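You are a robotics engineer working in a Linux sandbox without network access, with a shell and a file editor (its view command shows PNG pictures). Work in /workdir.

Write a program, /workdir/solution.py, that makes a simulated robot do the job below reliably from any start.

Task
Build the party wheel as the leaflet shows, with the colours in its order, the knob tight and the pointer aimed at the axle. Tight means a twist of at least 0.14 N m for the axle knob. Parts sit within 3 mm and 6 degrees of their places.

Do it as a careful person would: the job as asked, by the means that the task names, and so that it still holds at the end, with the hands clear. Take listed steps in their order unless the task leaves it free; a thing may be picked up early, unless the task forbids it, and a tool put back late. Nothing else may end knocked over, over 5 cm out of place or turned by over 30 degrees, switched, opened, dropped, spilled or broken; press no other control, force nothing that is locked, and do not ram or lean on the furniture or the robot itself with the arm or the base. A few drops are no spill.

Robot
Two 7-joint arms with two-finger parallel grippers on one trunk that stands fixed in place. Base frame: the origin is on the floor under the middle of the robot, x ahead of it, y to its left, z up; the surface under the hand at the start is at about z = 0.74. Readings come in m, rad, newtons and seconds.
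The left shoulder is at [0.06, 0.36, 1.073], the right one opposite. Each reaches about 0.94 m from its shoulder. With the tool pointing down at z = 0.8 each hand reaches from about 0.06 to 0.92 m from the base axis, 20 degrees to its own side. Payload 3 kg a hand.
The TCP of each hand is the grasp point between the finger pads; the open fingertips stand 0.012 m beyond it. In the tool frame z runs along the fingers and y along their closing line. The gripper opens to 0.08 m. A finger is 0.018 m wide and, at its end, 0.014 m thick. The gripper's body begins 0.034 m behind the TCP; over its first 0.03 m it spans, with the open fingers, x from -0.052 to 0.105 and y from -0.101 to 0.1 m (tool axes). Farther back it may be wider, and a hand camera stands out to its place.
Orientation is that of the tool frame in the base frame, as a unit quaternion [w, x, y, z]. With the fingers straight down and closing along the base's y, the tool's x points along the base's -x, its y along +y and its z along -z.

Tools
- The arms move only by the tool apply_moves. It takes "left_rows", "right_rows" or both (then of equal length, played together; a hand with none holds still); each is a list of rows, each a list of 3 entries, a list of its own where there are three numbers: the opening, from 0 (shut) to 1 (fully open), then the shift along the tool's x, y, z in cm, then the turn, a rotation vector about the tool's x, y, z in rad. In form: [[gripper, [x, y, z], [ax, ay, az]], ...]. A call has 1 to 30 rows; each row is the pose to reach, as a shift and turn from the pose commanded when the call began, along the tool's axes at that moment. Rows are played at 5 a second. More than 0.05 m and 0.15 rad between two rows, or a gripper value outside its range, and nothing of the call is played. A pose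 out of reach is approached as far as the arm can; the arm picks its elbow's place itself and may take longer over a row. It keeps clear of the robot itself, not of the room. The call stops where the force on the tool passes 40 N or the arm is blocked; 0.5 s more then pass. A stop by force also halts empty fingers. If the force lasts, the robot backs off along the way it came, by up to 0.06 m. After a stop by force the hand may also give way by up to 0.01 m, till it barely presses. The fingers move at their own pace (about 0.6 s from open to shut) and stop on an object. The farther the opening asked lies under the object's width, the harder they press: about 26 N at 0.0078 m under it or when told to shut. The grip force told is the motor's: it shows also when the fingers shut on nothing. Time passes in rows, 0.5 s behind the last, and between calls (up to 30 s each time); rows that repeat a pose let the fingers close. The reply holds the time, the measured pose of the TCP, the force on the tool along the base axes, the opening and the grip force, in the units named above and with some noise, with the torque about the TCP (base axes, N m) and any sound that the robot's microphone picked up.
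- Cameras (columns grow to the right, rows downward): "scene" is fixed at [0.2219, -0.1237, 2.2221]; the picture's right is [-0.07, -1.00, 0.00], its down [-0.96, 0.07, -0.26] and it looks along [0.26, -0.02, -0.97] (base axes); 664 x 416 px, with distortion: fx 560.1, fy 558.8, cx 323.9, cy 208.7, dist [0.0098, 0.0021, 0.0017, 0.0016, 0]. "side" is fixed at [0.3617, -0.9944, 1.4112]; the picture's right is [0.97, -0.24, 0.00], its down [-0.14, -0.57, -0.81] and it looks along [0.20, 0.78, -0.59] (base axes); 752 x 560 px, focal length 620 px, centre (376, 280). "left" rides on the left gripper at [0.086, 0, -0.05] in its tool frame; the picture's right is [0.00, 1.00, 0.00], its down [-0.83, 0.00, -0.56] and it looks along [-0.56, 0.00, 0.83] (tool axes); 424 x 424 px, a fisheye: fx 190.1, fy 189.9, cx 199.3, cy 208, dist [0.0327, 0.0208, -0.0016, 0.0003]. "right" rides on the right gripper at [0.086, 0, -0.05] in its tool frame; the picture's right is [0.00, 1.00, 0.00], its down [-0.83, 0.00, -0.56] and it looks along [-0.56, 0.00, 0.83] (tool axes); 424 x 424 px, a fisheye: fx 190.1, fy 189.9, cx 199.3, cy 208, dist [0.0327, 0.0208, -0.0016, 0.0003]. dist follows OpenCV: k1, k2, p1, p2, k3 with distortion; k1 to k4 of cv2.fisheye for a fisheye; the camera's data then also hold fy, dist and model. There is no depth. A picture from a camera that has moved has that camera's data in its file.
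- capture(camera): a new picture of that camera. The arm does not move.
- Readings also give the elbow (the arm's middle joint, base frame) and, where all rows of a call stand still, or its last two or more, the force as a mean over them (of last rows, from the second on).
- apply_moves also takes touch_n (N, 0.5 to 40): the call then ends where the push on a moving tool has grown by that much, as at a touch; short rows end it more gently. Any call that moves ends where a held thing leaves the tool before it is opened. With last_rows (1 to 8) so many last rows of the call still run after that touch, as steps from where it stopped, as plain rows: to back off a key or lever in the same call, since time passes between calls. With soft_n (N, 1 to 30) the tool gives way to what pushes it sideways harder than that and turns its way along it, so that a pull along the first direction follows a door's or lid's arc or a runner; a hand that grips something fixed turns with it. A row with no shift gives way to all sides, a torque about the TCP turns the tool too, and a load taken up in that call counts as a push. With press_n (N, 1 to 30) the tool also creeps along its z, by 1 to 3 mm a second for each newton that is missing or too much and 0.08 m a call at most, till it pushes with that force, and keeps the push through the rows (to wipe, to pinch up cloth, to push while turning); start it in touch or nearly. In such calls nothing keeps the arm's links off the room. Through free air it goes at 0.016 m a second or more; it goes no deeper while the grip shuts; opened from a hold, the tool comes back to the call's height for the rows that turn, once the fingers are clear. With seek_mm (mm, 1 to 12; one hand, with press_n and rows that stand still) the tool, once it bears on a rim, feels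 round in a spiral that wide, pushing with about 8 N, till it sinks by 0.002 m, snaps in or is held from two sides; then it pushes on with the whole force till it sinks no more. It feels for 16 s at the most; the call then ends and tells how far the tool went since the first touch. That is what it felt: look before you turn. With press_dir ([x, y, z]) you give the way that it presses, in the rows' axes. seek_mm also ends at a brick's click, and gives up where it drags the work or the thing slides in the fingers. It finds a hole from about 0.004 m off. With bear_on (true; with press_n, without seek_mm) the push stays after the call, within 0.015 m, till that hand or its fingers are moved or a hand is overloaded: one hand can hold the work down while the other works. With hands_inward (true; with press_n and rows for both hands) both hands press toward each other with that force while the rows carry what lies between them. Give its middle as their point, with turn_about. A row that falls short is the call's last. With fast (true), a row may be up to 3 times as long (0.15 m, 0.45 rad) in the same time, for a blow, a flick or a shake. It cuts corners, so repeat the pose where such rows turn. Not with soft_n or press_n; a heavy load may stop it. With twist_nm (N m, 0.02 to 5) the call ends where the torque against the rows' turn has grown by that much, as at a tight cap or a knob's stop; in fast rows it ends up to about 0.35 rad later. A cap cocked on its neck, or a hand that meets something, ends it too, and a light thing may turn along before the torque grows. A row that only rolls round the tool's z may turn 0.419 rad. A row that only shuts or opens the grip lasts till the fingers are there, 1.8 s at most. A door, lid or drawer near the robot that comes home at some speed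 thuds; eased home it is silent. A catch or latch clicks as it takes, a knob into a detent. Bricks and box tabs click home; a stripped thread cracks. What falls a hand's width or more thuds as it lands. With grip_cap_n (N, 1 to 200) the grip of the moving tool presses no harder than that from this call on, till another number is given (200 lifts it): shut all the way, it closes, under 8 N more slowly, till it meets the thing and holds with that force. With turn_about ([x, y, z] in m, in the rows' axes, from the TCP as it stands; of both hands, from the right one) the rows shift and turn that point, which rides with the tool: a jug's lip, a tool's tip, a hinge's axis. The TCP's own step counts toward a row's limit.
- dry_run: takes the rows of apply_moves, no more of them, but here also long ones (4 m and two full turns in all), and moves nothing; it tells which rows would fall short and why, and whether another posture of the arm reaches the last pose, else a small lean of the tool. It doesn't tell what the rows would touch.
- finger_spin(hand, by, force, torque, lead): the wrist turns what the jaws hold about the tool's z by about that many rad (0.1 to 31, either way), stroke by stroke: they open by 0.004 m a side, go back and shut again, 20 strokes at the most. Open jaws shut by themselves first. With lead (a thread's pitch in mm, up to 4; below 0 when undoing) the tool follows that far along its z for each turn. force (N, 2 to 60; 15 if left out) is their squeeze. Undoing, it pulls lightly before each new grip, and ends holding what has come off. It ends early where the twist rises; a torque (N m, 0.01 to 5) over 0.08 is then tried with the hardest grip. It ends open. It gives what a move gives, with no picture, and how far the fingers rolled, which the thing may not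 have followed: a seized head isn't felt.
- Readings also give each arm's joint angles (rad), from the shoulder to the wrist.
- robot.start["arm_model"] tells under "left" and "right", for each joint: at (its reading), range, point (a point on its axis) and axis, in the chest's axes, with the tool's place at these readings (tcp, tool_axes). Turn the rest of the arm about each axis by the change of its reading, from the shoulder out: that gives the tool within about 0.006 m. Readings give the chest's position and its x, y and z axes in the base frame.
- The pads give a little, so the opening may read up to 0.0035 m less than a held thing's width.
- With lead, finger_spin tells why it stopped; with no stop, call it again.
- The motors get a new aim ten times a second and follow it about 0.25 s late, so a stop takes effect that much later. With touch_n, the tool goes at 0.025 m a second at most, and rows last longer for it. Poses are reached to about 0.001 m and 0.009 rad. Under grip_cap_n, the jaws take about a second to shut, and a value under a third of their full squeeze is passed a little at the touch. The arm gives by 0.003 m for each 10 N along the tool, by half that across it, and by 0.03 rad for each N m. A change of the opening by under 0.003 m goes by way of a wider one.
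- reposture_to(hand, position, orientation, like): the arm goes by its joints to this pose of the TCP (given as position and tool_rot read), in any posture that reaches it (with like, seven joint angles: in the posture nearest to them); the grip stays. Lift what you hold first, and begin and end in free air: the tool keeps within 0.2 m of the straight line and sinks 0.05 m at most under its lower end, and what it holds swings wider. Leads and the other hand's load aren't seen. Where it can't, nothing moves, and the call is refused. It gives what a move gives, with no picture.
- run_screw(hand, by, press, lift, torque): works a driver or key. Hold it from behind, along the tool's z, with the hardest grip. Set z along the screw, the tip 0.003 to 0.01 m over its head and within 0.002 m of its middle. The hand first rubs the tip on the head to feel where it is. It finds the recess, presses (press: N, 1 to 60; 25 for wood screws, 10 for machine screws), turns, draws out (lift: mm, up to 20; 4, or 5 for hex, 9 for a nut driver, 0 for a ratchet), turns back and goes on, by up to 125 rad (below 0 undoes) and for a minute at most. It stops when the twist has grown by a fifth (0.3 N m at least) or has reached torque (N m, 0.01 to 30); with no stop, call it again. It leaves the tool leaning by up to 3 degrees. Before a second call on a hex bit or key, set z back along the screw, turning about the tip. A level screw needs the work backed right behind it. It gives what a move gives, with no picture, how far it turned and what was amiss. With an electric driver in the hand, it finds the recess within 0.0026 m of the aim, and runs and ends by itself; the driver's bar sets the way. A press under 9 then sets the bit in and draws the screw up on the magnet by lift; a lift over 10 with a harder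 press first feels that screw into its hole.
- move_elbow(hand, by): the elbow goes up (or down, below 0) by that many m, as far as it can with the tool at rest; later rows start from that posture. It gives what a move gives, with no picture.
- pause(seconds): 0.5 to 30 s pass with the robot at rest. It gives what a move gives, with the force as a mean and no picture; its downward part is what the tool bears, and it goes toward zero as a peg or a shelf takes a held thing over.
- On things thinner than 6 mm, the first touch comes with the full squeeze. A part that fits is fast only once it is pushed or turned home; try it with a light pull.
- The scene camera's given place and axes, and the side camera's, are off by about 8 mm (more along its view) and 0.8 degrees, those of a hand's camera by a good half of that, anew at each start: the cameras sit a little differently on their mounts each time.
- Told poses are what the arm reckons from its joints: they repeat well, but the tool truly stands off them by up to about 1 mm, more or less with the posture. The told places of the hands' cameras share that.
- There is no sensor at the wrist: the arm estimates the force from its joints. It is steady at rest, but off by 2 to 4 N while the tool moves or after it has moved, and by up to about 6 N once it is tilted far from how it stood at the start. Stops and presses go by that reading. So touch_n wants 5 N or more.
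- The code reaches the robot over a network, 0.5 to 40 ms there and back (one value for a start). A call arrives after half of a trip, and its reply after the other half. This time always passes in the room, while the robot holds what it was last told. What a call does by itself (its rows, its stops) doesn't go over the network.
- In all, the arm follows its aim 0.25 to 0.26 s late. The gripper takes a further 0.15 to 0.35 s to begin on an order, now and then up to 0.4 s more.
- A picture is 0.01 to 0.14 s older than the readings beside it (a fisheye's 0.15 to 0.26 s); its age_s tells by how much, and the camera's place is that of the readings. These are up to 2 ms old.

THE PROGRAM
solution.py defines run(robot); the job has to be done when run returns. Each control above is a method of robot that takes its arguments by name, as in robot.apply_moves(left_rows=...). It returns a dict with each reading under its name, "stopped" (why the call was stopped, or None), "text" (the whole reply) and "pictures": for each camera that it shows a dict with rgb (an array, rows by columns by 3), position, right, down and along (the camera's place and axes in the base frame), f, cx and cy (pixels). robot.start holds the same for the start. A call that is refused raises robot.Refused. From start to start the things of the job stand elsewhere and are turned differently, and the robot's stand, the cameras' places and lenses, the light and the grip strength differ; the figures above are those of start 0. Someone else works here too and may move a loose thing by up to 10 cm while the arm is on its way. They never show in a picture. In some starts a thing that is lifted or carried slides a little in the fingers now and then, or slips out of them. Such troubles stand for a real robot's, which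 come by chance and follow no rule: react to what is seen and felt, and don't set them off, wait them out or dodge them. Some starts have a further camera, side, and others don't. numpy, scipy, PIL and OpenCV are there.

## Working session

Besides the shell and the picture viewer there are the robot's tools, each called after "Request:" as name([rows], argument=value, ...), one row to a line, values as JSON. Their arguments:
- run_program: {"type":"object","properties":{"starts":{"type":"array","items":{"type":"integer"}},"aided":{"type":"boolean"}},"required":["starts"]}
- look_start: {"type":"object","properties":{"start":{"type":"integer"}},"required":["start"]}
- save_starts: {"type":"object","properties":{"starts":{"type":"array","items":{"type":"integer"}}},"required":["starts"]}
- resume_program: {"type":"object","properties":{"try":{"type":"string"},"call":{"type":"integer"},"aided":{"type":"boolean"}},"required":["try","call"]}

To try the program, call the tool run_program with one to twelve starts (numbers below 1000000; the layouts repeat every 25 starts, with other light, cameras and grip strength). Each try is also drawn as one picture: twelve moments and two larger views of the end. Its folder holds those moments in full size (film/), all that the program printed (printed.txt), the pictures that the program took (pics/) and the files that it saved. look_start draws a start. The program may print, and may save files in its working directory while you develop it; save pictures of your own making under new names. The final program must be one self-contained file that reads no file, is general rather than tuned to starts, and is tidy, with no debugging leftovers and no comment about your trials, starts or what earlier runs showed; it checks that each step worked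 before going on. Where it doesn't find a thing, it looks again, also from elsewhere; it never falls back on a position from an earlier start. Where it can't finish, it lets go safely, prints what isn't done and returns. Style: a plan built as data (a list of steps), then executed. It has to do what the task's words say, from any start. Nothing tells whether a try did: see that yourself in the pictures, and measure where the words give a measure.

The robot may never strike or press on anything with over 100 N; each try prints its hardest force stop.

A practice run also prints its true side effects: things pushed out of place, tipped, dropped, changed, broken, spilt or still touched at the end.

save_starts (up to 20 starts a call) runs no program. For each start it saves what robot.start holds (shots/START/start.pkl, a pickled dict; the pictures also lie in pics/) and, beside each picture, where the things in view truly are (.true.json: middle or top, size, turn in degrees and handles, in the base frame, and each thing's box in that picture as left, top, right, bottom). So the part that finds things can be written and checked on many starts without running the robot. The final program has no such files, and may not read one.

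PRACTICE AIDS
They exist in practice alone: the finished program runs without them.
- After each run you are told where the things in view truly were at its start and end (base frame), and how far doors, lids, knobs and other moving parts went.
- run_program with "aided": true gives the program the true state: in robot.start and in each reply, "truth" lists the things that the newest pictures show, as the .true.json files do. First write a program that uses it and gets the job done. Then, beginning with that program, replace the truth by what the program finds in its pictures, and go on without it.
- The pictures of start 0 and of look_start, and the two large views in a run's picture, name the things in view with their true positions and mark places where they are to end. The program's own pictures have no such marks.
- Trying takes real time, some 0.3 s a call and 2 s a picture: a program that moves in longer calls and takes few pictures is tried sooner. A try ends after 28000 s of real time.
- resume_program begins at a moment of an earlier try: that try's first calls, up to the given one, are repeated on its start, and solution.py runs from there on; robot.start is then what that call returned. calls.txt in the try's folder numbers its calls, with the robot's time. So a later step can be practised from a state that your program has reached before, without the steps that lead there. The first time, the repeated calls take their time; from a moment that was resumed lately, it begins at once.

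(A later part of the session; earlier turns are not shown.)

```bash
cd /workdir && cat src/c_arm.py src/d_find.py
```

```text
# ---------------------------------------------------------------- the arms

DOWN = np.diag([-1.0, 1.0, -1.0, 1.0])
FULL_WIDTH = 0.08
ARM_LENGTH, WRIST_OFFSET, WRIST_TO_TOOL = 0.7194, 0.088, 0.207
ROLL_MIDDLE, ROLL_REACH = 0.785, 2.65
PICTURE_AGE = 0.35


class Trouble(Exception):
    """A step did not go as it should."""


class Hand:
    """One arm with its gripper and its camera."""

    def __init__(self, robot, readings, name):
        self.robot, self.readings, self.name = robot, readings, name
        self.side = 1 if name == "left" else -1
        self.shoulder = np.asarray(robot.start["chest position"]) + robot.start["arm_model"][name]["point"][0]
        self.mount = NOMINAL_MOUNT
        self.offset = np.zeros(3)
        self.opening = FULL_WIDTH

    def reading(self, what):
        return np.asarray(self.readings[f"{self.name}_{what}"], float)

    @property
    def width(self):
        return float(self.reading("width"))

    @property
    def tool(self):
        w, x, y, z = self.reading("tool_rot")
        return pose(self.reading("position") + self.offset, Rotation.from_quat([x, y, z, w]).as_rotvec())

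    def call(self, control, **arguments):
        try:
            reply = getattr(self.robot, control)(**arguments)
        except self.robot.Refused as refusal:
            raise Trouble(f"{control} was refused: {refusal}") from refusal
        self.readings.update(reply)
        return reply

    def look(self):
        time.sleep(PICTURE_AGE)
        picture = self.call("capture", camera=self.name)["pictures"][self.name]
        view = View(picture, self.width, self.mount)
        self.offset = view.tool[:3, 3] - self.reading("position")
        return view

    def bearing(self, position):
        return np.arctan2(position[1] - self.shoulder[1], position[0] - self.shoulder[0])

    def split(self, T):
        """A tool pose as position, lean (a level rotation vector) and the wrist's roll."""
        lean = unit(np.array([T[1, 2], -T[0, 2], 0])) * np.arccos(np.clip(-T[2, 2], -1, 1))
        roll = self.side * (self.bearing(T[:3, 3]) - yaw_of(pose(turn=-lean) @ T @ DOWN))
        return np.array([*T[:3, 3], *lean[:2], wrap(roll - ROLL_MIDDLE)])

    def join(self, q):
        return pose(q[:3], (q[3], q[4], 0)) @ spin(self.bearing(q) - self.side * (q[5] + ROLL_MIDDLE)) @ DOWN

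    def to_shoulder(self, T):
        """The way from the wrist to the shoulder, in the tool's axes."""
        return (self.shoulder - T[:3, 3]) @ T[:3, :3] + WRIST_TO_TOOL * UP

    def slack(self, T):
        """How much farther the arm could stretch in this pose; negative where it can't get there."""
        x, y, z = self.to_shoulder(T)
        return ARM_LENGTH - float(np.hypot(z, np.hypot(x, y) - WRIST_OFFSET))

    def wind(self, T):
        """About how far the last joint is from the middle of its range in this pose."""
        x, y, _ = self.to_shoulder(T)
        return abs(wrap(self.side * np.arctan2(y, x) + ROLL_MIDDLE))

    def body(self, T):
        """The palm and the wrist, whose bulk lies toward the shoulder."""
        x, y, _ = self.to_shoulder(T)
        return [(PALM, T), (WRIST, T @ spin(np.arctan2(y, x)))]

    @staticmethod
    def fingers(T, opening):
        return [(FINGER_BULK, T @ F) for F in finger_poses(opening)]

    def route(self, stations, stride=0.045, swing=0.14):
        """Poses a row apart that lead through the stations, without winding up the wrist."""
        here, poses = self.split(self.tool), []
        for station in stations:
            there = self.split(station)
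            line = here + (there - here) * np.linspace(0, 1, 21)[:, None]
            yaws = np.array([self.bearing(q) - self.side * q[5] for q in line])
            turn = np.linalg.norm(there[3:5] - here[3:5]) + 20 * np.abs(np.diff(yaws)).max()
            count = int(max(np.linalg.norm(there[:3] - here[:3]) / stride, turn / swing)) + 1
            poses += [self.join(here + (there - here) * (k + 1) / count) for k in range(count)]
            here = there
        return poses

    def rows(self, poses):
        """Poses as rows from where the tool stands; the turns run on past half a circle."""
        rows, last = [], np.zeros(3)
        for step in inv(self.tool) @ np.array(poses):
            turn = turn_of(step)
            last = min(turn, turn - 2 * np.pi * unit(turn), key=lambda t: np.linalg.norm(t - last))
            rows.append([self.opening / FULL_WIDTH, (100 * step[:3, 3]).tolist(), last.tolist()])
        return {f"{self.name}_rows": rows}

    def reaches(self, *stations):
        return "fall short" not in self.call("dry_run", **self.rows(self.route(stations, 0.3, 1.0)[-30:]))["text"]

    def play(self, poses, **options):
        """Play the poses as rows; returns why the arm stopped early, or None."""
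        for part in np.array_split(np.array(poses), -(-len(poses) // 30)):
            stopped = self.call("apply_moves", **self.rows(part), **options)["stopped"]
            if stopped:
                return stopped
        return None

    def move(self, *stations, stride=0.045):
        poses = self.route(stations, stride)
        stopped = self.play(poses + poses[-1:])
        if stopped:
            raise Trouble(f"the {self.name} arm stopped: {stopped}")
        miss = inv(self.tool) @ poses[-1]
        if np.linalg.norm(miss[:3, 3]) > 0.012 or np.linalg.norm(turn_of(miss)) > 0.08:
            raise Trouble(f"the {self.name} arm fell short")

    def aim(self, goal):
        """Go to a near pose as exactly as the arm can."""
        for _ in range(3):
            self.move(goal, stride=0.02)
            if apart(self.tool, goal) < 0.35 * MM:
                break

    def feel(self, goal, force, stride=0.002):
        """Move slowly until the goal or a touch; returns how far short of the goal's height the tool is."""
        self.play(self.route([goal], stride), touch_n=force)
        return self.tool[2, 3] - goal[2, 3]

    def grip(self, opening):
        self.opening = opening
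        self.play([self.tool])


# ---------------------------------------------------------------- finding things

BRASS = (Colour((28, 70), (0.6, 1), (0.15, 9)), Colour((35, 70), (0.15, 1), (0.5, 9)))
WOOD = (Colour((29.8, 38), (0.44, 0.76), (0.28, 1)),)
BLACK = (Colour(saturation=(0, 0.42), value=(0, 0.3)), Colour(saturation=(0, 0.2), value=(0, 0.42)))
WEDGE_COLOURS = {"red": (Colour((-12, 15), (0.22, 1), (0.33, 9)),),
                 "orange": (Colour((16, 27), (0.5, 1), (0.45, 9)), Colour((16, 31), (0.36, 1), (0.7, 9))),
                 "yellow": (Colour((42, 58), (0.35, 1), (0.42, 9)),),
                 "green": (Colour((110, 155), (0.18, 1), (0.3, 9)),),
                 "blue": (Colour((205, 235), (0.18, 1), (0.25, 9)),),
                 "purple": (Colour((255, 300), (0.14, 1), (0.25, 9)),)}


@dataclass(eq=False)
class Kind:
    """What a thing looks like. `rests` are the ways it can lie, each with the range of turns that look different."""
    model: Model
    colours: tuple
    rests: list

    def coloured(self, hsv):
        return np.any([colour.holds(hsv) for colour in self.colours], axis=0)

    def turns(self, T):
        """The range of turns that look different when the thing lies as in this pose."""
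        return min(self.rests, key=lambda rest: abs(tilt_of(rest[0]) - tilt_of(T)))[1]


def upright(turns, first=0):
    return [(spin(np.radians(first)), np.radians(turns))]


def lying(half_width, middle):
    return [(shift(z=half_width * MM) @ pitch(np.pi / 2) @ shift(z=-middle * MM), 2 * np.pi)]


KINDS = {
    "leaflet": Kind(LEAFLET, (Colour(saturation=(0, 0.2), value=(0.4, 9)),), upright(90, first=-45)),
    "plinth": Kind(PLINTH, (Colour((95, 155), (0.12, 1), (0.12, 0.65)),), upright(360)),
    "disc": Kind(DISC, (Colour((15, 100), (0, 0.3), (0.45, 9)),), upright(60)),
    "rack": Kind(RACK, WOOD, upright(180)),
    **{f"{name} wedge": Kind(WEDGE, colours, upright(360)) for name, colours in WEDGE_COLOURS.items()},
    "stand": Kind(STAND, WOOD, upright(90)),
    "pointer": Kind(POINTER, BLACK, upright(360)),
    "knob": Kind(KNOB, BLACK, upright(0)),
    "washer": Kind(WASHER, (Colour(saturation=(0, 0.26), value=(0.25, 9)),), upright(0)),
    "ring": Kind(RING, BRASS, upright(0)),
    "post": Kind(POST, WOOD, upright(90) + lying(7.7, 35)),
    "peg": Kind(PEG, BRASS, upright(0) + lying(5.8, 19)),
}


def centre_of(model, T):
    return moved(T, model.solids[0].middle)


def radius_of(model, T):
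    """How far a model's main body spreads, seen from above."""
    return np.linalg.norm((moved(T, model.solids[0].corners) - centre_of(model, T))[:, :2], axis=1).max()


def proposals(kind, rest, views, masks, area, floor):
    """Poses, best first, at which the pictures show a patch of the kind's colour and footprint on the table."""
    middle, radius = centre_of(kind.model, rest), radius_of(kind.model, rest)
    body = moved(rest, kind.model.solids[0].corners) - middle
    cell = max(2 * MM, radius / 20)
    xs, ys = (np.arange(low - radius, high + radius, cell) for low, high in area.T)
    ground = np.dstack([*np.meshgrid(xs, ys), np.full((len(ys), len(xs)), floor + middle[2])])
    total, weight = 0, 0.03
    for view, mask in zip(views, masks):
        detail, pixels = view.detail(ground)
        detail = detail * sample(mask, pixels)
        total, weight = total + detail * sample(kind.coloured(view.hsv).astype(np.float32), pixels), weight + detail
    coloured = (total / weight).astype(np.float32)
    half = int(radius / cell) + 4
    yaws = np.arange(0, max(kind.turns(rest), 0.01) - 1e-6, np.radians(7.5))
    scores = []
    for yaw in yaws:
        inner = np.zeros((2 * half + 1,) * 2, np.float32)
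        outline = moved(spin(yaw), body)[:, :2] / cell + half
        cv2.fillConvexPoly(inner, cv2.convexHull((outline * 16).astype(np.int32)), 1, shift=4)
        outer = cv2.dilate(inner, np.ones((7, 7))) - cv2.dilate(inner, np.ones((3, 3)))
        scores.append(cv2.filter2D(coloured, -1, inner / inner.sum() - 0.9 * outer / outer.sum()))
    best, turn = np.max(scores, axis=0), np.argmax(scores, axis=0)
    best *= ((ground[..., :2] > area[0]) & (ground[..., :2] < area[1])).all(2)
    peaks = np.argwhere((best == ndimage.maximum_filter(best, 7)) & (best > max(0.08, 0.25 * best.max())))
    return [shift(xs[i], ys[j], floor) @ spin(yaws[turn[j, i]]) @ shift(-middle[0], -middle[1]) @ rest
            for j, i in peaks[np.argsort(-best[tuple(peaks.T)])]]


def best_views(model, T, views, count=3):
    """The views that show a model best, with a weight for each."""
    corners = moved(T, model.corners[::max(1, len(model.corners) // 24)])
    details = np.array([view.detail(corners)[0].mean() for view in views])
    order = [i for i in np.argsort(-details)[:count] if details[i] > max(0.02, 0.25 * details.max())]
    return [views[i] for i in order], np.sqrt(details[order])


def fit(model, T, views, screens, spread, reaches=(4, 2.5, 1.5, 1.5), frame=None):
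    """Refine a pose by the edges; `spread` is the doubt of a shift and a turn, at the model's middle or in a frame."""
    middle, spread = pose(centre_of(model, T)) if frame is None else frame, np.asarray(spread, float)
    cameras = [inv(view.camera) for view in views]
    hiding = [[(m, C @ S) for m, S in view.fingers() + list(screens)] for view, C in zip(views, cameras)]

    def posed(x):
        full = np.zeros(6)
        full[spread > 0] = x
        return middle @ pose(full[:3], full[3:]) @ inv(middle) @ T

    x, supports = adjust(lambda x: [(view, model, C @ posed(x), H) for view, C, H in zip(views, cameras, hiding)],
                         spread[spread > 0], reaches)
    return posed(x), np.array(supports)


def sweep(model, T, views, weights, screens, offsets, yaws=(0,), pivot=None):
    """Of a pose turned by each yaw and shifted by each offset, the one that the edges bear out best."""
    middle, tried = pose(centre_of(model, T) if pivot is None else pivot), []
    for yaw in yaws:
        turned = middle @ spin(yaw) @ inv(middle) @ T
        found = [search(view, model, turned, offsets, view.fingers() + screens) for view in views]
        support = sum(weight * share * support for weight, (support, share) in zip(weights, found))
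        tried.append((support.max(), pose(offsets[support.argmax()]) @ turned))
    return max(tried, key=lambda t: t[0])[1]


def colour_share(kind, T, view, screens):
    """The share of the thing's main body, as far as it is in sight, that shows in its colour."""
    body = kind.model.solids[0]
    picks = np.random.default_rng(0).integers(len(body.corners), size=(3, 80))
    points = moved(T, body.middle + 0.9 * (body.corners[picks].mean(0) - body.middle))
    detail, pixels = view.detail(points)
    seen = detail > 0
    for model, S in screens:
        seen &= ~model.hides(moved(inv(S), points), moved(inv(S), view.camera[:3, 3]))
    return ((kind.coloured(sample(view.hsv, pixels)) & seen).sum() + 1) / (seen.sum() + 1)


@dataclass
class Finding:
    """A pose, how well edges and colour bear it out (0 to 1), and how well the place was in sight."""
    pose: np.ndarray
    score: float = 0.0
    sight: float = 0.0


def examine(kind, T, views, screens, doubt=None):
    """Look for a thing within `doubt` of a pose, on the same level; with no doubt given, the pose is a rough guess."""
    model, radius, turns = kind.model, radius_of(kind.model, T), kind.turns(T)
    views, weights = best_views(model, T, views)
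    if not views:
        return Finding(T)
    if doubt is None:
        doubt, step = max(9 * MM, radius / 7), min(0.2, max(0.04, 4 * MM / radius))
        yaws = np.arange(-turns / 2, turns / 2 + 1e-6, step)
        T = sweep(model, T, views[:2], weights, screens, grid(doubt, doubt / 6), yaws)
        if radius > 0.08:
            T = fit(model, T, views, screens, (doubt, doubt, 0, 0, 0, 0.05), (8, 6, 4, 2.5))[0]
            slides = np.arange(-radius, radius, 1.5 * MM)[:, None] / 2
            T = sweep(model, T, views, weights, screens, np.r_[slides * T[:3, 0], slides * T[:3, 1]])
        doubt = 3 * MM
    swing = min(0.2, doubt / radius) if turns else 0
    T = sweep(model, T, views, weights, screens, grid(doubt, max(MM, doubt / 7)), sorted({-swing, 0, swing}))
    T, supports = fit(model, T, views, screens, (doubt, doubt, 0, 0, 0, swing), (3, 2, 1.5, 1.5))
    colours = [colour_share(kind, T, view, screens) for view in views]
    shares = np.array([search(view, model, T, np.zeros((1, 3)), view.fingers() + screens)[1] for view in views])
    sight = weights * shares + 1e-9
    score = np.average(supports, weights=sight) * min(1.0, np.average(colours, weights=sight) / 0.35)
    return Finding(T, score * min(1.0, 3 * shares.max()), sight.max())


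def find_table(views):
    """The low and high corner of the table's top, less a narrow border."""
    slides = np.outer(np.arange(-0.2, 0.2, 0.002), (0, 1, 0))
    T = sweep(TABLE, shift(0.7, -0.1, TABLE_Z), views, np.ones(len(views)), [], slides)
    return T[:2, 3] + np.outer((-1, 1), TABLE.corners.max(0)[:2] - 0.015)


def mount_by_fingers(views):
    """Where a camera sits on its hand, from where the fingers show. The views are told of it."""
    view, offsets = views[0], grid(16 * MM, 1.5 * MM, axes=3)
    support = sum(search(view, model, T, offsets)[0] for model, T in view.fingers())
    rough = pose(-offsets[support.argmax()] @ view.tool[:3, :3]) @ view.mount
    x, _ = adjust(lambda x: [(view, FINGER, inv(pose(x) @ rough) @ F, ()) for F in finger_poses(view.width)], [2 * MM] * 3)
    for view in views:
        view.mount = pose(x) @ rough
    return view.mount


def mount_by_landmarks(views, things):
    """A camera's place and turn on its hand, from the fingers and from large things seen in several views."""
    shown = [(view, k) for view in views for k, thing in enumerate(things)
             if examine(thing.kind, thing.pose, [view], [], 4 * MM).score > 0.3]

    def scene(x):
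        mount = views[0].mount @ pose(x[:3], x[3:6])
        poses = [shift(*y[:2]) @ thing.pose @ spin(y[2]) for thing, y in zip(things, x[6:].reshape(-1, 3))]
        fingers = [(FINGER, inv(mount) @ F) for F in finger_poses(views[0].width)]
        return ([(view, model, F, ()) for view in views[:2] for model, F in fingers]
                + [(view, things[k].model, inv(view.tool @ mount) @ poses[k], fingers) for view, k in shown])

    x, _ = adjust(scene, [2 * MM] * 3 + [0.008] * 3 + [3 * MM, 3 * MM, 0.03] * len(things))
    return views[0].mount @ pose(x[:3], x[3:6])
```

```bash
cd /workdir && cat src/e_world.py src/f_plan.py
```

```text
# ---------------------------------------------------------------- what is where

TRACE, FOUND, SURE = 0.07, 0.2, 0.3
IN_SIGHT = 0.3
SEARCH_ORDER = (("plinth", "disc"), ("leaflet", "rack"),
                ("stand", "pointer", "knob", "washer", "ring", *(f"{name} wedge" for name in WEDGE_COLOURS)),
                ("post", "peg"))
POST_IN_STAND = shift(z=5 * MM)


@dataclass(eq=False)
class Thing:
    """A thing's `place` is its pose in the frame of its `base`, which is None for a thing that lies loose."""
    name: str
    kind: Kind
    place: np.ndarray = None
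    base: "Thing" = None
    lost: bool = True
    held: bool = False
    fitted: bool = False

    @property
    def pose(self):
        return self.place if self.base is None else self.base.pose @ self.place

    @pose.setter
    def pose(self, T):
        self.place = T if self.base is None else inv(self.base.pose) @ T

    @property
    def model(self):
        return self.kind.model

    def settle(self, T, base=None):
        self.base, self.lost, self.held = base, False, False
        self.pose = T


class World:
    """All things on the table, as last seen."""

    def __init__(self):
        self.things = [Thing(name, kind) for name, kind in KINDS.items() for _ in range(6 if name == "peg" else 1)]
        self.table = None

    def around(self, T, reach):
        return np.clip([T[:2, 3] - reach, T[:2, 3] + reach], *self.table)

    def __getitem__(self, name):
        return next(thing for thing in self.things if thing.name == name)

    def bodies(self, near=None, but=None):
        """The models and poses of the things that stand somewhere: all, or those near a pose."""
        return [(thing.model, thing.pose) for thing in self.things if not (thing.lost or thing.held or thing is but)
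                and (near is None or apart(near, thing.pose) < 0.2 + thing.model.solids[0].radius)]

    def is_free(self, model, T):
        """Whether no known thing stands in this place."""
        points = np.array([centre_of(model, T)] * 2)
        points[1, 2] = moved(T, model.corners)[:, 2].min() + 2 * MM
        return all(m.distance(moved(inv(S), points)).min() > 1.5 * MM for m, S in self.bodies(T))

    def find(self, wanted, views, area=None, least=FOUND, screens=()):
        """Search the views for lost things: the large ones first, and of these the surest first."""
        area = self.table if area is None else area
        for names in SEARCH_ORDER:
            group = [thing for thing in wanted if thing.lost and thing.name in names]
            if self["post"] in group and self.find_post_in_stand(views):
                group.remove(self["post"])
            masks = [view.mask(self.bodies() + list(screens)) for view in views] if group else []
            findings = []
            for kind in dict.fromkeys(thing.kind for thing in group):
                count = sum(thing.kind is kind for thing in group)
                for rest, _ in kind.rests:
                    poses = (T for T in proposals(kind, rest, views, masks, area, TABLE_Z) if self.is_free(kind.model, T))
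                    findings += [(kind, examine(kind, T, views, self.bodies(T) + list(screens)))
                                 for T in itertools.islice(poses, count + 3)]
            for kind, finding in sorted(findings, key=lambda f: -f[1].score):
                thing = next((thing for thing in group if thing.lost and thing.kind is kind), None)
                if thing and finding.score > least and self.is_free(kind.model, finding.pose):
                    thing.settle(finding.pose)
                    thing.finding = finding

    def find_post_in_stand(self, views):
        post, stand = self["post"], self["stand"]
        if not stand.lost:
            T = stand.pose @ POST_IN_STAND
            post.finding = examine(post.kind, T, views, self.bodies(T), MM)
            if post.finding.score > 2 * TRACE:
                post.settle(T, stand)
        return not post.lost

    def track(self, view, exact=(), screens=()):
        """Check each thing in sight against a new view. Those in `exact` are measured anew even if they haven't moved."""
        if self["disc"].fitted:
            self.track_wheel(view, list(screens))
        for thing in self.things:
            if thing.lost or thing.held or thing.base is not None or (thing.name == "plinth" and self["disc"].fitted):
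                continue
            doubt = 6 * MM if thing in exact else 3 * MM
            finding = examine(thing.kind, thing.pose, [view], self.bodies(thing.pose, thing) + list(screens), doubt)
            if finding.sight < (0.5 * IN_SIGHT if thing in exact else IN_SIGHT):
                continue
            if finding.score < SURE and self.has_moved(thing, view, finding.score, screens):
                continue
            if finding.score > FOUND and (thing in exact or apart(finding.pose, thing.pose) > 2.5 * MM):
                thing.pose = finding.pose

    def track_wheel(self, view, screens):
        """Measure the disc on its axle, and then the plinth's turn round that axle."""
        plinth, disc = self["plinth"], self["disc"]
        finding = examine(disc.kind, disc.pose, [view], self.bodies(disc.pose, disc) + screens, 5 * MM)
        if finding.sight < IN_SIGHT or (finding.score < SURE and self.find_wheel([view], screens, finding.score + 0.1)):
            return
        if finding.score > FOUND:
            plinth.pose = pose((finding.pose - disc.pose)[:3, 3]) @ plinth.pose
            plinth.pose = fit(PLINTH, plinth.pose, [view], self.bodies(plinth.pose, plinth) + screens,
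                              (0.3 * MM, 0.3 * MM, 0, 0, 0, 0.01), frame=finding.pose)[0]
            disc.pose = finding.pose

    def has_moved(self, thing, view, score, screens):
        """Look for a better match near a thing that shows poorly; it counts as lost if there is no trace of it."""
        thing.lost = True
        self.find([thing], [view], self.around(thing.pose, 0.13), max(FOUND, score + 0.1), screens)
        if thing.lost and score > TRACE:
            thing.lost = False
            return False
        return True

    def find_wheel(self, views, screens, least):
        """Find the disc's rim near where it was, then the plinth's turn under it."""
        plinth, disc = self["plinth"], self["disc"]
        views, weights = best_views(DISC, disc.pose, views)
        if not views:
            return False
        before = plinth.pose
        centred = sweep(DISC, disc.pose, views, weights, list(screens), grid(0.12, 2 * MM))
        plinth.pose = centred @ inv(disc.pose) @ before
        plinth.pose = sweep(PLINTH, plinth.pose, views, weights, [(DISC, centred), *screens], grid(2 * MM, MM),
                            np.radians(np.arange(-60, 60)), pivot=centred[:3, 3])
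        finding = examine(disc.kind, disc.pose, views, self.bodies(disc.pose, disc) + list(screens), 6 * MM)
        if finding.score < max(least, FOUND):
            plinth.pose = before
            return False
        disc.pose = finding.pose
        return True

    def colour_order(self, views):
        """The wedges' colours in the leaflet's view from above, anticlockwise from the pointer; None if unclear."""
        angles = np.radians(30 + 60 * np.arange(6)[:, None] + np.repeat([-12, 0, 12], 3))
        radii = np.tile([13, 18, 23], 3)
        spots = np.dstack([0 * angles, -117.5 - radii * np.cos(angles), 48 + radii * np.sin(angles)]) * MM
        spots = moved(self["leaflet"].pose @ PAGE, spots)
        votes, weight = np.zeros((6, 6)), 1e-9
        for view in views:
            detail, pixels = view.detail(spots)
            hue, saturation, _ = np.moveaxis(sample(view.hsv, pixels), -1, 0)
            for k, colours in enumerate(WEDGE_COLOURS.values()):
                likeness = np.exp(-(wrap(hue - np.mean(colours[0].hue), 360) / 20) ** 2) * (saturation > 0.25)
                votes[:, k] += (detail * likeness).sum(1)
            weight = weight + detail.sum(1, keepdims=True)
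        sectors, choices = linear_sum_assignment(-votes / weight)
        if (votes / weight)[sectors, choices].min() < 0.3:
            return None
        return [list(WEDGE_COLOURS)[k] for k in choices]


# ---------------------------------------------------------------- choosing grasps and ways

HOVER = shift(z=0.05)
PLAY = 0.014
LEANS = np.radians([0, 15, 25, 35, 45, -15, -26])
WORK_MIDDLE = np.array([0.55, 0.0, TABLE_Z])
ROOM_LIMITS = np.array([1.1, 0.65])
ANY_TURN = [spin(np.radians(a)) for a in range(0, 360, 15)]


def all_round(width):
    return dict.fromkeys(range(0, 360, 15), width)


# For each part: the point between the pads, and its width for each turn of the hand (mm and degrees).
GRIPS = {RING: ((0, 0, 14.8), all_round(39.8)),
         DISC: ((0, 0, 28), all_round(32)),
         WEDGE: ((-2, 0, 21.7), {0: 9, 180: 9, 90: 18.3, 270: 18.3}),
         PEG: ((0, 0, 27), all_round(11.6)),
         WASHER: ((0, 0, 14.5), all_round(38)),
         KNOB: ((0, 0, 18), all_round(29.4)),
         POST: ((0, 0, 50), dict.fromkeys((0, 90, 180, 270), 15.4)),
         POINTER: ((0, 0, 14.5), {0: 20, 180: 20})}


class Room:
    """What a hand and its load have to keep clear of."""

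    def __init__(self, bodies):
        self.cloud = np.concatenate([np.zeros((0, 3))] + [moved(T, model.cloud) for model, T in bodies])
        self.large = [(model, inv(T), moved(T, model.corners)) for model, T in bodies
                      if model.solids[0].radius > 0.08]

    def clearance(self, bodies, table=True):
        gaps = [0.03]
        for model, T in bodies:
            corners = moved(T, model.corners)
            low, high = corners.min(0) - 0.03, corners.max(0) + 0.03
            near = self.cloud[((self.cloud > low) & (self.cloud < high)).all(1)]
            gaps.append(model.distance(moved(inv(T), near)).min(initial=1))
            gaps += [m.distance(moved(S, corners)).min() for m, S, bounds in self.large
                     if (bounds.max(0) > low).all() and (bounds.min(0) < high).all()]
            gaps.append((ROOM_LIMITS - corners[:, :2]).min())
            if table:
                gaps.append(corners[:, 2].min() - TABLE_Z)
        return min(gaps)

    def strain(self, hand, T, opening):
        """How awkward a pose is for a hand; infinite where it can't be taken."""
        slack, wind = hand.slack(T), hand.wind(T)
        if slack < 0.005 or wind > ROLL_REACH or hand.side * T[1, 3] < -0.36:
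            return np.inf
        outward = T[:2, 2] @ unit(T[:2, 3] - hand.shoulder[:2])
        body, fingers = self.clearance(hand.body(T)), self.clearance(hand.fingers(T, opening), table=False)
        if body < 3 * MM or fingers < 1.2 * MM or (T[2, 2] > -0.65 and outward > 0.4):
            return np.inf
        return (max(0, 1 - slack / 0.05) ** 2 * 2 + max(0, 1 - body / 0.02) ** 2 * 3 + max(0, 1 - fingers / 0.008) ** 2 * 2
                + (wind / 2.5) ** 4 + 3 * max(0, -hand.side * T[1, 3] - 0.1)
                + 10 * slack * max(0, outward))

    def way(self, hand, goal, load=()):
        """Stations that lead a hand and its load to a goal past everything."""
        def clearance(T):
            return self.clearance(hand.body(T) + hand.fingers(T, hand.opening) + [(m, T @ S) for m, S in load])

        def raised(T, z, back):
            return shift(*(back * unit(hand.shoulder[:2] - T[:2, 3])), max(0, z - T[2, 3])) @ T

        start, ways = hand.tool, []
        wanted = min(0.02, clearance(start) - MM, clearance(goal) - MM)
        top = max(start[2, 3], goal[2, 3])
        options = [[goal]] + [[raised(start, z, 0), raised(start, z, back), raised(goal, z, back), raised(goal, z, 0), goal]
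                              for back in (0, 0.1) for z in (top, top + 0.04, top + 0.1)]
        for stations in options:
            stations = [T for T, after in zip(stations, stations[1:] + [None])
                        if after is None or not (np.allclose(T, after) or np.allclose(T, start))]
            poses = hand.route(stations, 0.02)
            if min(hand.slack(T) for T in poses) > min(0.003, hand.slack(start) - MM):
                ways.append((min(clearance(T) for T in poses), stations))
                if ways[-1][0] >= wanted:
                    break
        gap, stations = max(ways, key=lambda way: way[0], default=(-1, None))
        if gap < min(wanted, 5 * MM):
            raise Trouble(f"there is no clear way for the {hand.name} hand")
        return stations


@dataclass
class Grasp:
    """A hand's hold on a thing: `grip` is the tool's pose in the thing's frame."""
    thing: Thing
    hand: Hand
    grip: np.ndarray
    width: float
    cost: float
    relay: np.ndarray = None
    towing: bool = False

    @property
    def opening(self):
        return min(FULL_WIDTH, self.width + PLAY)


def grasps(thing, T, hands, room):
    """The ways to take a thing that lies in this pose, easiest first."""
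    point, widths = GRIPS[thing.model]
    point, floor = moved(T, np.array(point) * MM), moved(T, thing.model.corners)[:, 2].min()
    own, found = Room([(thing.model, T)]), []
    for (turn, width), lean in itertools.product(widths.items(), LEANS):
        closing = (T @ spin(np.radians(turn)))[:3, 1]
        if abs(closing[2]) > 0.2:
            continue
        depth = FINGER_TIP * np.cos(lean) + FINGER_HALF * abs(np.sin(lean))
        tool = (shift(point[0], point[1], depth + max(point[2] - FINGER_TIP, floor + 1.5 * MM))
                @ spin(np.arctan2(-closing[0], closing[1])) @ DOWN @ pitch(lean))
        if own.clearance([(PALM, tool)]) > 3 * MM:
            for hand in hands:
                cost = room.strain(hand, tool, width * MM + PLAY) + abs(lean) * (2 if lean > 0 else 3)
                found.append(Grasp(thing, hand, inv(T) @ tool, width * MM, cost + 0.3 * apart(hand.tool, tool)))
    return sorted((grasp for grasp in found if grasp.cost < np.inf), key=lambda grasp: grasp.cost)


def touches(thing, hands, room):
    """The ways to set one fingertip of the open hand on top of a thing, easiest first."""
    corners = moved(thing.pose, thing.model.solids[0].corners)
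    top = corners[corners[:, 2] > corners[:, 2].max() - 0.1 * MM]
    middle = np.r_[centre_of(thing.model, thing.pose)[:2], top[0, 2]]
    spots = [middle, *(middle + 0.75 * (top[np.unique((top[:, :2] @ circle(1, 8).T).argmax(0))] - middle))]
    own, found = Room([(thing.model, thing.pose)]), []
    for spot, turn, lean, side, hand in itertools.product(spots, ANY_TURN, LEANS, (1, -1), hands):
        tip = shift(-FINGER_HALF * np.sign(lean), side * (FULL_WIDTH / 2 + 7 * MM), FINGER_TIP)
        tool = pose(spot) @ turn @ DOWN @ pitch(lean) @ inv(tip)
        cost = room.strain(hand, tool, FULL_WIDTH) + abs(lean) + 20 * np.linalg.norm(spot - middle)
        if cost < np.inf and own.clearance(hand.fingers(tool, FULL_WIDTH), table=False) > -1.5 * MM:
            found.append(Grasp(thing, hand, inv(thing.pose) @ tool, FULL_WIDTH, cost, towing=True))
    return sorted(found, key=lambda grasp: grasp.cost)


def tows(thing, hands, room):
    """(cost, grasp, goal) for drawing a thing over the table to a place where it can be taken."""
    T, ends, found = thing.pose, [], []
    wanted = min(5 * MM, room.clearance([(thing.model, T)], table=False) - 0.5 * MM)
    for way in level(circle(0.01, 16), 0):
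        path = list(itertools.takewhile(lambda S: room.clearance([(thing.model, S)], table=False) > wanted,
                                        (pose(k * way) @ T for k in range(1, 10))))
        if len(path) > 2 and apart(path[-1], pose(WORK_MIDDLE)) < apart(T, pose(WORK_MIDDLE)) + 0.04:
            picks = grasps(thing, path[-1], hands, room)
            ends.append((picks[0].cost if picks else 9 + 20 * apart(path[-1], pose(WORK_MIDDLE)), path))
    for grasp in touches(thing, hands, room)[:12]:
        for cost, path in sorted(ends, key=lambda end: end[0]):
            if all(room.strain(grasp.hand, S @ grasp.grip, FULL_WIDTH) < grasp.cost + 2 for S in path):
                found.append((grasp.cost + cost, replace(grasp, relay=path[-1]), path[-1]))
                break
    return sorted(found, key=lambda tow: tow[0])


class Goals:
    """The poses in which a thing may be put, and how awkward each is with a given grasp."""

    def __init__(self, poses, room, straight=False):
        self.poses, self.room, self.straight, self.known = poses, room, straight, {}

    def ranked(self, grasp):
        """(cost, index) of the goals that can be reached, easiest first."""
        costs = []
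        for tool in np.array(self.poses) @ grasp.grip:
            key = (grasp.hand.name, grasp.width, tuple(tool.round(4).ravel()))
                lean = np.arcsin(np.clip(tool[2, 0], -1, 1))
                self.known[key] = (np.inf if self.straight and abs(lean) > 0.1 else
                                   self.room.strain(grasp.hand, tool, grasp.opening) + abs(lean) * (1 if lean > 0 else 8))
            costs.append(self.known[key])
        return sorted((cost, i) for i, cost in enumerate(costs) if cost < np.inf)

    def transfers(self, picks, margin=1.0):
        """(cost, grasp, goal) for the easiest ways to bring a thing to one of the goals."""
        found = []
        for grasp in picks:
            if found and grasp.cost > min(cost for cost, _, _ in found) + margin:
                break
            found += [(grasp.cost + cost, grasp, self.poses[i]) for cost, i in self.ranked(grasp)[:2]]
        return sorted(found, key=lambda transfer: transfer[0])


def free_spots(model, room, near, count):
    """Places on the open table for a thing, well clear of the others and not far from a pose."""
    spots = [shift(x, y, TABLE_Z) for x in np.arange(0.38, 0.76, 0.04) for y in np.arange(-0.5, 0.37, 0.04)]
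    radius = radius_of(model, np.eye(4))
    gaps = [np.linalg.norm(room.cloud[:, :2] - T[:2, 3], axis=1).min(initial=1) - radius for T in spots]
    spots = [(apart(T, near) + 3 * max(0, 0.07 - gap), T) for T, gap in zip(spots, gaps)
             if gap > 0.025 and room.clearance([(model, T)], table=False) > 0.02]
    chosen = []
    for _, T in sorted(spots, key=lambda spot: spot[0]):
        if len(chosen) < count and all(apart(T, other) > 0.07 for other in chosen):
            chosen.append(T)
    return chosen
```

```bash
cd /workdir && cat src/g_build.py src/h_run.py
```

```text
# ---------------------------------------------------------------- doing the job

SURVEY_HEIGHT = TABLE_Z + 0.2
SURVEY = {"left": [(0.5, 0.13), (0.76, 0.13), (0.78, 0.38), (0.5, 0.38)],
          "right": [(0.5, -0.13), (0.76, -0.13), (0.78, -0.38), (0.74, -0.63), (0.5, -0.63), (0.5, -0.38)]}
PARK = {"left": shift(0.45, 0.44, 1.03) @ DOWN, "right": shift(0.44, -0.62, 1.03) @ DOWN}
CARRY_HEIGHT = TABLE_Z + 0.102
RELAY_COST = {PEG: 12, POST: 8}
THREAD_PITCH, TIGHT = 1.0, 0.22
SPARE_TRIES = 7


@dataclass
class Step:
    """A step of the leaflet. `seats` gives each part's possible poses in the frame of the base; heights are over them."""
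    title: str
    base: str
    seats: dict
    entry: float
    let_go: float = 0.0
    dodge: float = 0.0
    thread: float = 0.0


class Builder:
    """The two hands, what they know of the table, and the skills that the steps need."""

    def __init__(self, robot):
        readings = dict(robot.start)
        self.hands = [Hand(robot, readings, name) for name in ("left", "right")]
        self.world = World()
        self.grasp = None
        self.busy = None

    # ---- moving and looking

    def other(self, hand):
        return self.hands[self.hands[0] is hand]

    def room(self, but=None):
        return Room(self.world.bodies(but=but))

    def load(self, hand):
        """What a hand holds, as a list of model and pose in the tool's frame."""
        return [(self.grasp.thing.model, inv(self.grasp.grip))] if self.grasp and self.grasp.hand is hand else []

    def go(self, hand, goal):
        other = self.other(hand)
        room = Room(self.world.bodies() + other.body(other.tool) + other.fingers(other.tool, other.opening))
        hand.move(*room.way(hand, goal, self.load(hand)))

    def park(self, hand):
        if np.linalg.norm((hand.tool - PARK[hand.name])[:3, 3]) > 0.02:
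            self.go(hand, PARK[hand.name])

    def travel(self, hand, goal):
        self.park(self.other(hand))
        self.busy = hand
        self.go(hand, goal)

    def look(self, hand, exact=()):
        view, other = hand.look(), self.other(hand)
        screens = [(model, h.tool @ S) for h in self.hands for model, S in self.load(h)] + other.body(other.tool)
        self.world.track(view, exact, screens)
        return view

    def vantage(self, hand, T, turn, height=SURVEY_HEIGHT):
        """A pose from which a hand's camera sees a place well."""
        room, position = self.room(), np.array([*T[:2, 3], height])
        for _ in range(20):
            tool = hand.join([*position, 0, 0, turn])
            if hand.slack(tool) > 0.04 and room.clearance(hand.body(tool) + hand.fingers(tool, FULL_WIDTH)) > 0.025:
                break
            position[:2] += 0.02 * unit(np.array([0.5, 0.2 * hand.side]) - position[:2])
        return tool

    # ---- getting to know the table

    def survey(self):
        views = {hand: [] for hand in self.hands}
        for hand in self.hands:
            hand.opening = FULL_WIDTH
            for x, y in SURVEY[hand.name]:
                self.travel(hand, shift(x, y, SURVEY_HEIGHT) @ DOWN)
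                views[hand].append(hand.look())
        return views

    def get_ready(self):
        """Find the cameras' true places and the things, and read the leaflet. Returns the order of the colours."""
        views = self.survey()
        for hand in self.hands:
            hand.mount = mount_by_fingers(views[hand])
        seen = sum(views.values(), [])
        self.world.table = find_table(seen)
        self.world.find(self.world.things, seen)
        self.find_lost([self.world[name] for name in ("plinth", "disc", "leaflet")])
        for hand in self.hands:
            hand.mount = mount_by_landmarks(views[hand], [self.world["plinth"], self.world["disc"]])
        hand = self.hands[1]
        for turn in (0, -0.6, 0.6):
            order = self.world.colour_order(seen)
            if order:
                return order
            self.travel(hand, self.vantage(hand, self.world["leaflet"].pose @ shift(-0.1, -0.12), turn - 0.8))
            seen = [self.look(hand)]
        raise Trouble("the leaflet can't be read")

    def find_lost(self, things):
        """Look for lost things, first where they were last, then all over the table."""
        for thing in things:
            if thing.lost and thing.place is not None:
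                last, views = thing.pose, []
                hand = self.hands[int(last[1, 3] < 0)]
                hand.opening = FULL_WIDTH
                for turn in (-0.8, 0.8, -2.0):
                    self.travel(hand, self.vantage(hand, last, turn))
                    views.append(self.look(hand))
                    self.world.find(self.world.things, views, self.world.around(last, 0.2), SURE if len(views) == 1 else FOUND)
                    if not thing.lost:
                        break
        if any(thing.lost for thing in things):
            self.world.find(self.world.things, sum(self.survey().values(), []))
        missing = [thing.name for thing in things if thing.lost]
        if missing:
            raise Trouble(f"not found: {', '.join(missing)}")

    # ---- choosing

    def seats(self, step, thing):
        """The seats, in the frame of the step's base, that are still free for a thing."""
        base = self.world[step.base]
        taken = [other.place for other in self.world.things if other.fitted and other.name == thing.name]
        return [S for S in step.seats[thing.name] if all(apart(S, T) > 0.01 for T in taken)], base

    def goals(self, step, thing):
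        seats, base = self.seats(step, thing)
        return Goals([shift(z=step.let_go) @ base.pose @ S for S in seats], self.room(thing), straight=step.thread > 0)

    def choose(self, step, things):
        """The easiest grasp by which one of the things can be fitted, or else be put down in a better place."""
        base = self.world[step.base]
        things = sorted(things, key=lambda thing: apart(thing.pose, base.pose) - (tilt_of(thing.pose) > 1))
        easy = RELAY_COST.get(things[0].model, 6)
        for listing, limit in ((self.transfers, easy), (self.relays, np.inf), (self.transfers, np.inf), (self.tows, np.inf)):
            for thing in things:
                for cost, grasp, goal in listing(step, thing)[:8]:
                    if cost < limit and self.can_carry(grasp, goal):
                        return grasp
        raise Trouble(f"no hand can bring the {things[0].name} to its place")

    def can_carry(self, grasp, goal):
        start, end = grasp.thing.pose @ grasp.grip, goal @ grasp.grip
        self.park(self.other(grasp.hand))
        return grasp.hand.reaches(HOVER @ start, start, HOVER @ start, HOVER @ end, end)

    def transfers(self, step, thing):
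        """Ways to bring a thing straight to a seat."""
        return self.goals(step, thing).transfers(grasps(thing, thing.pose, self.hands, self.room(thing)))

    def tows(self, _, thing):
        return tows(thing, self.hands, self.room(thing))

    def relays(self, step, thing):
        """Ways to put a thing down where it can be taken and fitted with ease."""
        room, goals, options = self.room(thing), self.goals(step, thing), []
        picks = grasps(thing, thing.pose, self.hands, room)
        between = pose((thing.pose[:3, 3] + goals.poses[0][:3, 3]) / 2)
        for spot, (rest, turns) in itertools.product(free_spots(thing.model, room, between, 4), thing.kind.rests):
            for poses in [[spot @ turn @ rest] for turn in ANY_TURN[::3]] if turns else [spot @ np.array(ANY_TURN)]:
                there = Goals(poses, room).transfers(picks, 0)[:1]
                onward = there and goals.transfers(grasps(thing, poses[0], self.hands, room), 0)[:1]
                if onward:
                    cost, grasp, goal = there[0]
                    options.append((cost + 2 * onward[0][0], replace(grasp, relay=goal), goal))
        return sorted(options, key=lambda option: option[0])

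    # ---- handling

    def approach(self, grasp):
        """Bring a hand over a thing and look. Returns False if it isn't where the grasp was chosen for."""
        thing, hand, expected = grasp.thing, grasp.hand, grasp.thing.pose
        hand.opening = grasp.opening
        self.travel(hand, HOVER @ expected @ grasp.grip)
        self.look(hand, [thing, thing.base])
        return (not thing.lost and apart(expected, thing.pose) < 0.008
                and np.linalg.norm(turn_of(inv(expected) @ thing.pose)) < 0.3
                and self.room(thing).strain(hand, thing.pose @ grasp.grip, grasp.opening) < np.inf)

    def tow(self, grasp):
        """Draw a thing over the table with a fingertip."""
        thing, hand, tool = grasp.thing, grasp.hand, grasp.thing.pose @ grasp.grip
        hand.move(shift(z=0.008) @ tool, stride=0.02)
        if hand.feel(shift(z=-3 * MM) @ tool, 6) > 8 * MM:
            raise Trouble(f"the finger met something on its way to the {thing.name}")
        hand.play(hand.route([pose((grasp.relay - thing.pose)[:3, 3]) @ hand.tool], 0.005),
                  press_n=8, press_dir=(-hand.tool[2, :3]).tolist())
        thing.settle(hand.tool @ inv(grasp.grip))
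        thing.lost = True
        hand.move(HOVER @ hand.tool, stride=0.017)

    def pick(self, grasp):
        """Take a thing and lift it."""
        thing, hand, tool = grasp.thing, grasp.hand, grasp.thing.pose @ grasp.grip
        hand.move(shift(z=0.035) @ tool)
        if hand.feel(tool, 10, 0.005) > 2.5 * MM:
            raise Trouble(f"the fingers met something on their way to the {thing.name}")
        grasp.grip = inv(thing.pose) @ pose((0, 0, hand.tool[2, 3] - tool[2, 3])) @ tool
        hand.grip(0)
        if not -4 * MM < hand.width - grasp.width < 2.5 * MM:
            hand.grip(grasp.opening)
            raise Trouble(f"the fingers did not close on the {thing.name} as they should")
        self.grasp, thing.held = grasp, True
        hand.move(HOVER @ tool, stride=0.017)
        self.check_hold()

    def check_hold(self):
        """Make sure that the thing is still between the fingers."""
        grasp = self.grasp
        if grasp.hand.width < grasp.width - 5 * MM:
            thing, self.grasp = grasp.thing, None
            thing.settle(grasp.hand.tool @ inv(grasp.grip))
            thing.lost = True
            raise Trouble(f"the {thing.name} slipped out of the fingers")

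    def measure_hold(self, view):
        """See how the thing sits between the fingers."""
        grasp = self.grasp
        T = view.tool @ inv(grasp.grip)
        frame = pose(view.tool[:3, 3]) @ spin(np.arctan2(-view.tool[0, 1], view.tool[1, 1]))
        swing = 0.01 if grasp.thing.kind.turns(T) else 0
        T, support = fit(grasp.thing.model, T, [view], [], (2 * MM, 0.7 * MM, 0.7 * MM, 0, 0.02, swing), frame=frame)
        grasp.seen = (inv(frame) @ T @ grasp.grip @ inv(view.tool) @ frame, support[0])
        if support[0] > TRACE:
            grasp.grip = inv(T) @ view.tool

    def let_go(self, T, base=None):
        grasp, hand = self.grasp, self.grasp.hand
        hand.grip(grasp.opening)
        self.grasp = None
        grasp.thing.settle(T, base)
        hand.move(HOVER @ hand.tool, stride=0.017)

    def set_down(self, goal=None):
        """Put the held thing on the table, at a goal or wherever there is room."""
        grasp, hand, room = self.grasp, self.grasp.hand, self.room()
        if goal is None:
            spots = free_spots(grasp.thing.model, room, hand.tool, 8)
            goals = Goals([spot @ turn @ rest for spot in spots for turn in ANY_TURN[::2]
                           for rest, _ in grasp.thing.kind.rests], room)
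            ranked = goals.ranked(grasp)
            if not ranked:
                raise Trouble(f"there is no room to put the {grasp.thing.name} down")
            goal = goals.poses[ranked[0][1]]
        self.travel(hand, HOVER @ goal @ grasp.grip)
        self.check_hold()
        hand.move(shift(z=0.012) @ goal @ grasp.grip)
        hand.feel(shift(z=-MM) @ goal @ grasp.grip, 5)
        self.let_go(goal)

    def bring(self, step):
        """Carry the held thing over a seat and down to just above its mate. Returns the seat."""
        grasp, hand, thing = self.grasp, self.grasp.hand, self.grasp.thing
        seats, base = self.seats(step, thing)
        wheel = [self.world["plinth"], self.world["disc"], base]
        for _ in range(4):
            ranked = self.goals(step, thing).ranked(grasp)
            if not ranked:
                break
            seat, before = seats[ranked[0][1]], base.pose
            dodged = seat @ shift(step.dodge)
            height = max(CARRY_HEIGHT - (before @ seat)[2, 3], step.entry + 0.015)
            self.travel(hand, shift(z=height) @ before @ dodged @ grasp.grip)
            self.check_hold()
            if thing.model is DISC:
                self.watch(self.other(hand), base)
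            self.measure_hold(self.look(hand, wheel))
            if base.lost:
                break
            if apart(before @ seat, base.pose @ seat) < 0.008:
                hand.move(shift(z=step.entry + 4 * MM) @ base.pose @ dodged @ grasp.grip, stride=0.02)
                self.check_hold()
                self.measure_hold(self.look(hand, wheel))
                return seat
        raise Trouble(f"the {thing.name} can't be brought to its place")

    def watch(self, hand, thing):
        """Let the free hand look at a thing from the side."""
        hand.opening = FULL_WIDTH
        x, y = thing.pose[:2, 3]
        self.go(hand, shift(x, y + 0.3 * hand.side, TABLE_Z + 0.22) @ spin(-hand.side * np.pi / 2) @ DOWN @ pitch(-0.3))
        self.look(hand)
        self.park(hand)

    def insert(self, step, seat):
        """Lower the held thing into its seat. Returns whether it went all the way."""
        grasp, hand = self.grasp, self.grasp.hand
        goal = self.world[step.base].pose @ seat @ grasp.grip
        hand.aim(shift(z=step.entry + 2.5 * MM) @ goal)
        home = shift(z=step.let_go or step.thread - 2 * MM) @ goal
        short = hand.feel(home, 6)
        self.shorts = [short]
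        if short > 3.5 * MM:
            hand.play([hand.tool] * 2, press_n=6, seek_mm=3, press_dir=(-hand.tool[2, :3]).tolist())
            self.shorts.append(hand.tool[2, 3] - home[2, 3])
            short = hand.feel(shift(z=home[2, 3] - hand.tool[2, 3]) @ hand.tool, 6)
            self.shorts.append(short)
        self.check_hold()
        return short <= 3.5 * MM

    def screw(self, step):
        """Turn the knob until the twist has reached the mark twice in a row."""
        hand, turned, stalls = self.grasp.hand, 0.0, 0
        needed = 2 * np.pi * step.thread / (THREAD_PITCH * MM)
        while stalls < 2 and turned < 2 * needed:
            rolled = hand.call("finger_spin", hand=hand.name, by=25, lead=THREAD_PITCH, torque=TIGHT)["fingers rolled"]
            turned, stalls = turned + abs(rolled), 0 if abs(rolled) > 24 else stalls + 1 if abs(rolled) < 0.5 else 1
        self.turned = turned
        return stalls == 2 and turned > needed / 2

    def fit_in(self, step):
        """Bring the held thing to a seat, fit it there and check that it sits."""
        grasp, hand, thing, base = self.grasp, self.grasp.hand, self.grasp.thing, self.world[step.base]
        for _ in range(3):
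            seat = self.bring(step)
            if self.insert(step, seat):
                break
            hand.move(shift(z=step.entry + 0.02) @ hand.tool, stride=0.01)
        else:
            raise Trouble(f"the {thing.name} does not go in")
        tight = not step.thread or self.screw(step)
        if thing.model is DISC:
            seat = step.seats["disc"][0]
        self.let_go(base.pose @ seat, base)
        thing.fitted = True
        view = self.look(hand, [self.world["plinth"], self.world["disc"], base])
        if not (tight and self.sits(thing, [view])):
            thing.settle(thing.pose)
            thing.fitted = False
            raise Trouble(f"the {thing.name} does not sit right")

    def sits(self, thing, views):
        finding = examine(thing.kind, thing.pose, views, self.world.bodies(thing.pose, thing), 5 * MM)
        self.finding = finding
        return finding.score > 2 * TRACE and apart(finding.pose, thing.pose) < 2.5 * MM

    def recover(self):
        """After a trouble: put down what is held, and lift the hand clear."""
        hand = self.busy
        if self.grasp:
            self.check_hold()
        if hand and hand.tool[2, 3] < CARRY_HEIGHT + 0.04:
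            hand.move(HOVER @ hand.tool, stride=0.017)
        if self.grasp:
            self.set_down()

    def carry_out(self, step):
        """Fit all parts of a step, with a few tries to spare."""
        things, last = [thing for thing in self.world.things if thing.name in step.seats], None
        for _ in range(2 * len(things) + SPARE_TRIES):
            loose = [thing for thing in things if not thing.fitted]
            if not loose:
                return
            try:
                if last:
                    self.recover()
                last = None
                self.find_lost([self.world[step.base]] + ([thing for thing in loose if not thing.lost] or loose))
                grasp = self.choose(step, [thing for thing in loose if not thing.lost])
                if grasp.thing.model is DISC:
                    self.travel(grasp.hand, self.vantage(grasp.hand, self.world[step.base].pose, 0, CARRY_HEIGHT + 0.02))
                    self.look(grasp.hand, [self.world[step.base]])
                if not self.approach(grasp):
                    continue
                if grasp.towing:
                    self.tow(grasp)
                    continue
                self.pick(grasp)
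                self.fit_in(step) if grasp.relay is None else self.set_down(grasp.relay)
            except Trouble as trouble:
                print(f"{step.title}: {trouble}")
                last = trouble
        if not all(thing.fitted for thing in things):
            raise Trouble(str(last or "the parts keep moving"))


# ---------------------------------------------------------------- the plan

def build_plan(colour_order):
    """The leaflet's steps, in its order."""
    def on_axle(height, turns):
        return [shift(AXLE_X * MM, 0, height * MM) @ turn for turn in turns]

    def on_hub(height):
        return [shift(z=height * MM) @ turn for turn in ANY_TURN]

    pockets = {f"{colour} wedge": [sixth @ spin(np.pi / 6) @ shift(POCKET_RADIUS * MM, 0, 9 * MM)]
               for colour, sixth in zip(colour_order, SIXTHS)}
    bushes = [sixth @ shift(BUSH_RADIUS * MM, 0, 9.5 * MM) @ turn for sixth in SIXTHS for turn in ANY_TURN]
    socket = [shift(SOCKET_X * MM, 0, 18 * MM) @ turn for turn in ANY_TURN[::6]]
    return [
        Step("ring onto the axle", "plinth", {"ring": on_axle(18, ANY_TURN)}, entry=63 * MM, let_go=20 * MM),
        Step("disc onto the axle", "plinth", {"disc": on_axle(28, SIXTHS)}, entry=53 * MM),
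        Step("wedges into the disc", "disc", pockets, entry=7 * MM, dodge=3 * MM),
        Step("pegs into the rim", "disc", {"peg": bushes}, entry=11.5 * MM),
        Step("washer onto the axle", "disc", {"washer": on_hub(36)}, entry=17 * MM),
        Step("knob screwed tight", "disc", {"knob": on_hub(45)}, entry=8 * MM, thread=7 * MM),
        Step("post into the socket", "plinth", {"post": socket}, entry=14 * MM),
        Step("pointer onto the post", "plinth", {"pointer": [shift(SOCKET_X * MM, 0, 75.5 * MM) @ spin(np.pi)]},
             entry=12.5 * MM),
    ]


def run(robot):
    builder = Builder(robot)
    remaining = ["finding the parts", "all steps of the leaflet"]
    try:
        plan = build_plan(builder.get_ready())
        for k, step in enumerate(plan):
            remaining = [later.title for later in plan[k:]]
            builder.carry_out(step)
        print("The party wheel is built.")
    except Trouble as trouble:
        print(f"Stopped: {trouble}. Not done: {'; '.join(remaining)}.")
    for act in (builder.recover, *(partial(builder.park, hand) for hand in builder.hands)):
        try:
            act()
        except Trouble as trouble:
            print(f"While clearing the hands: {trouble}")
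```

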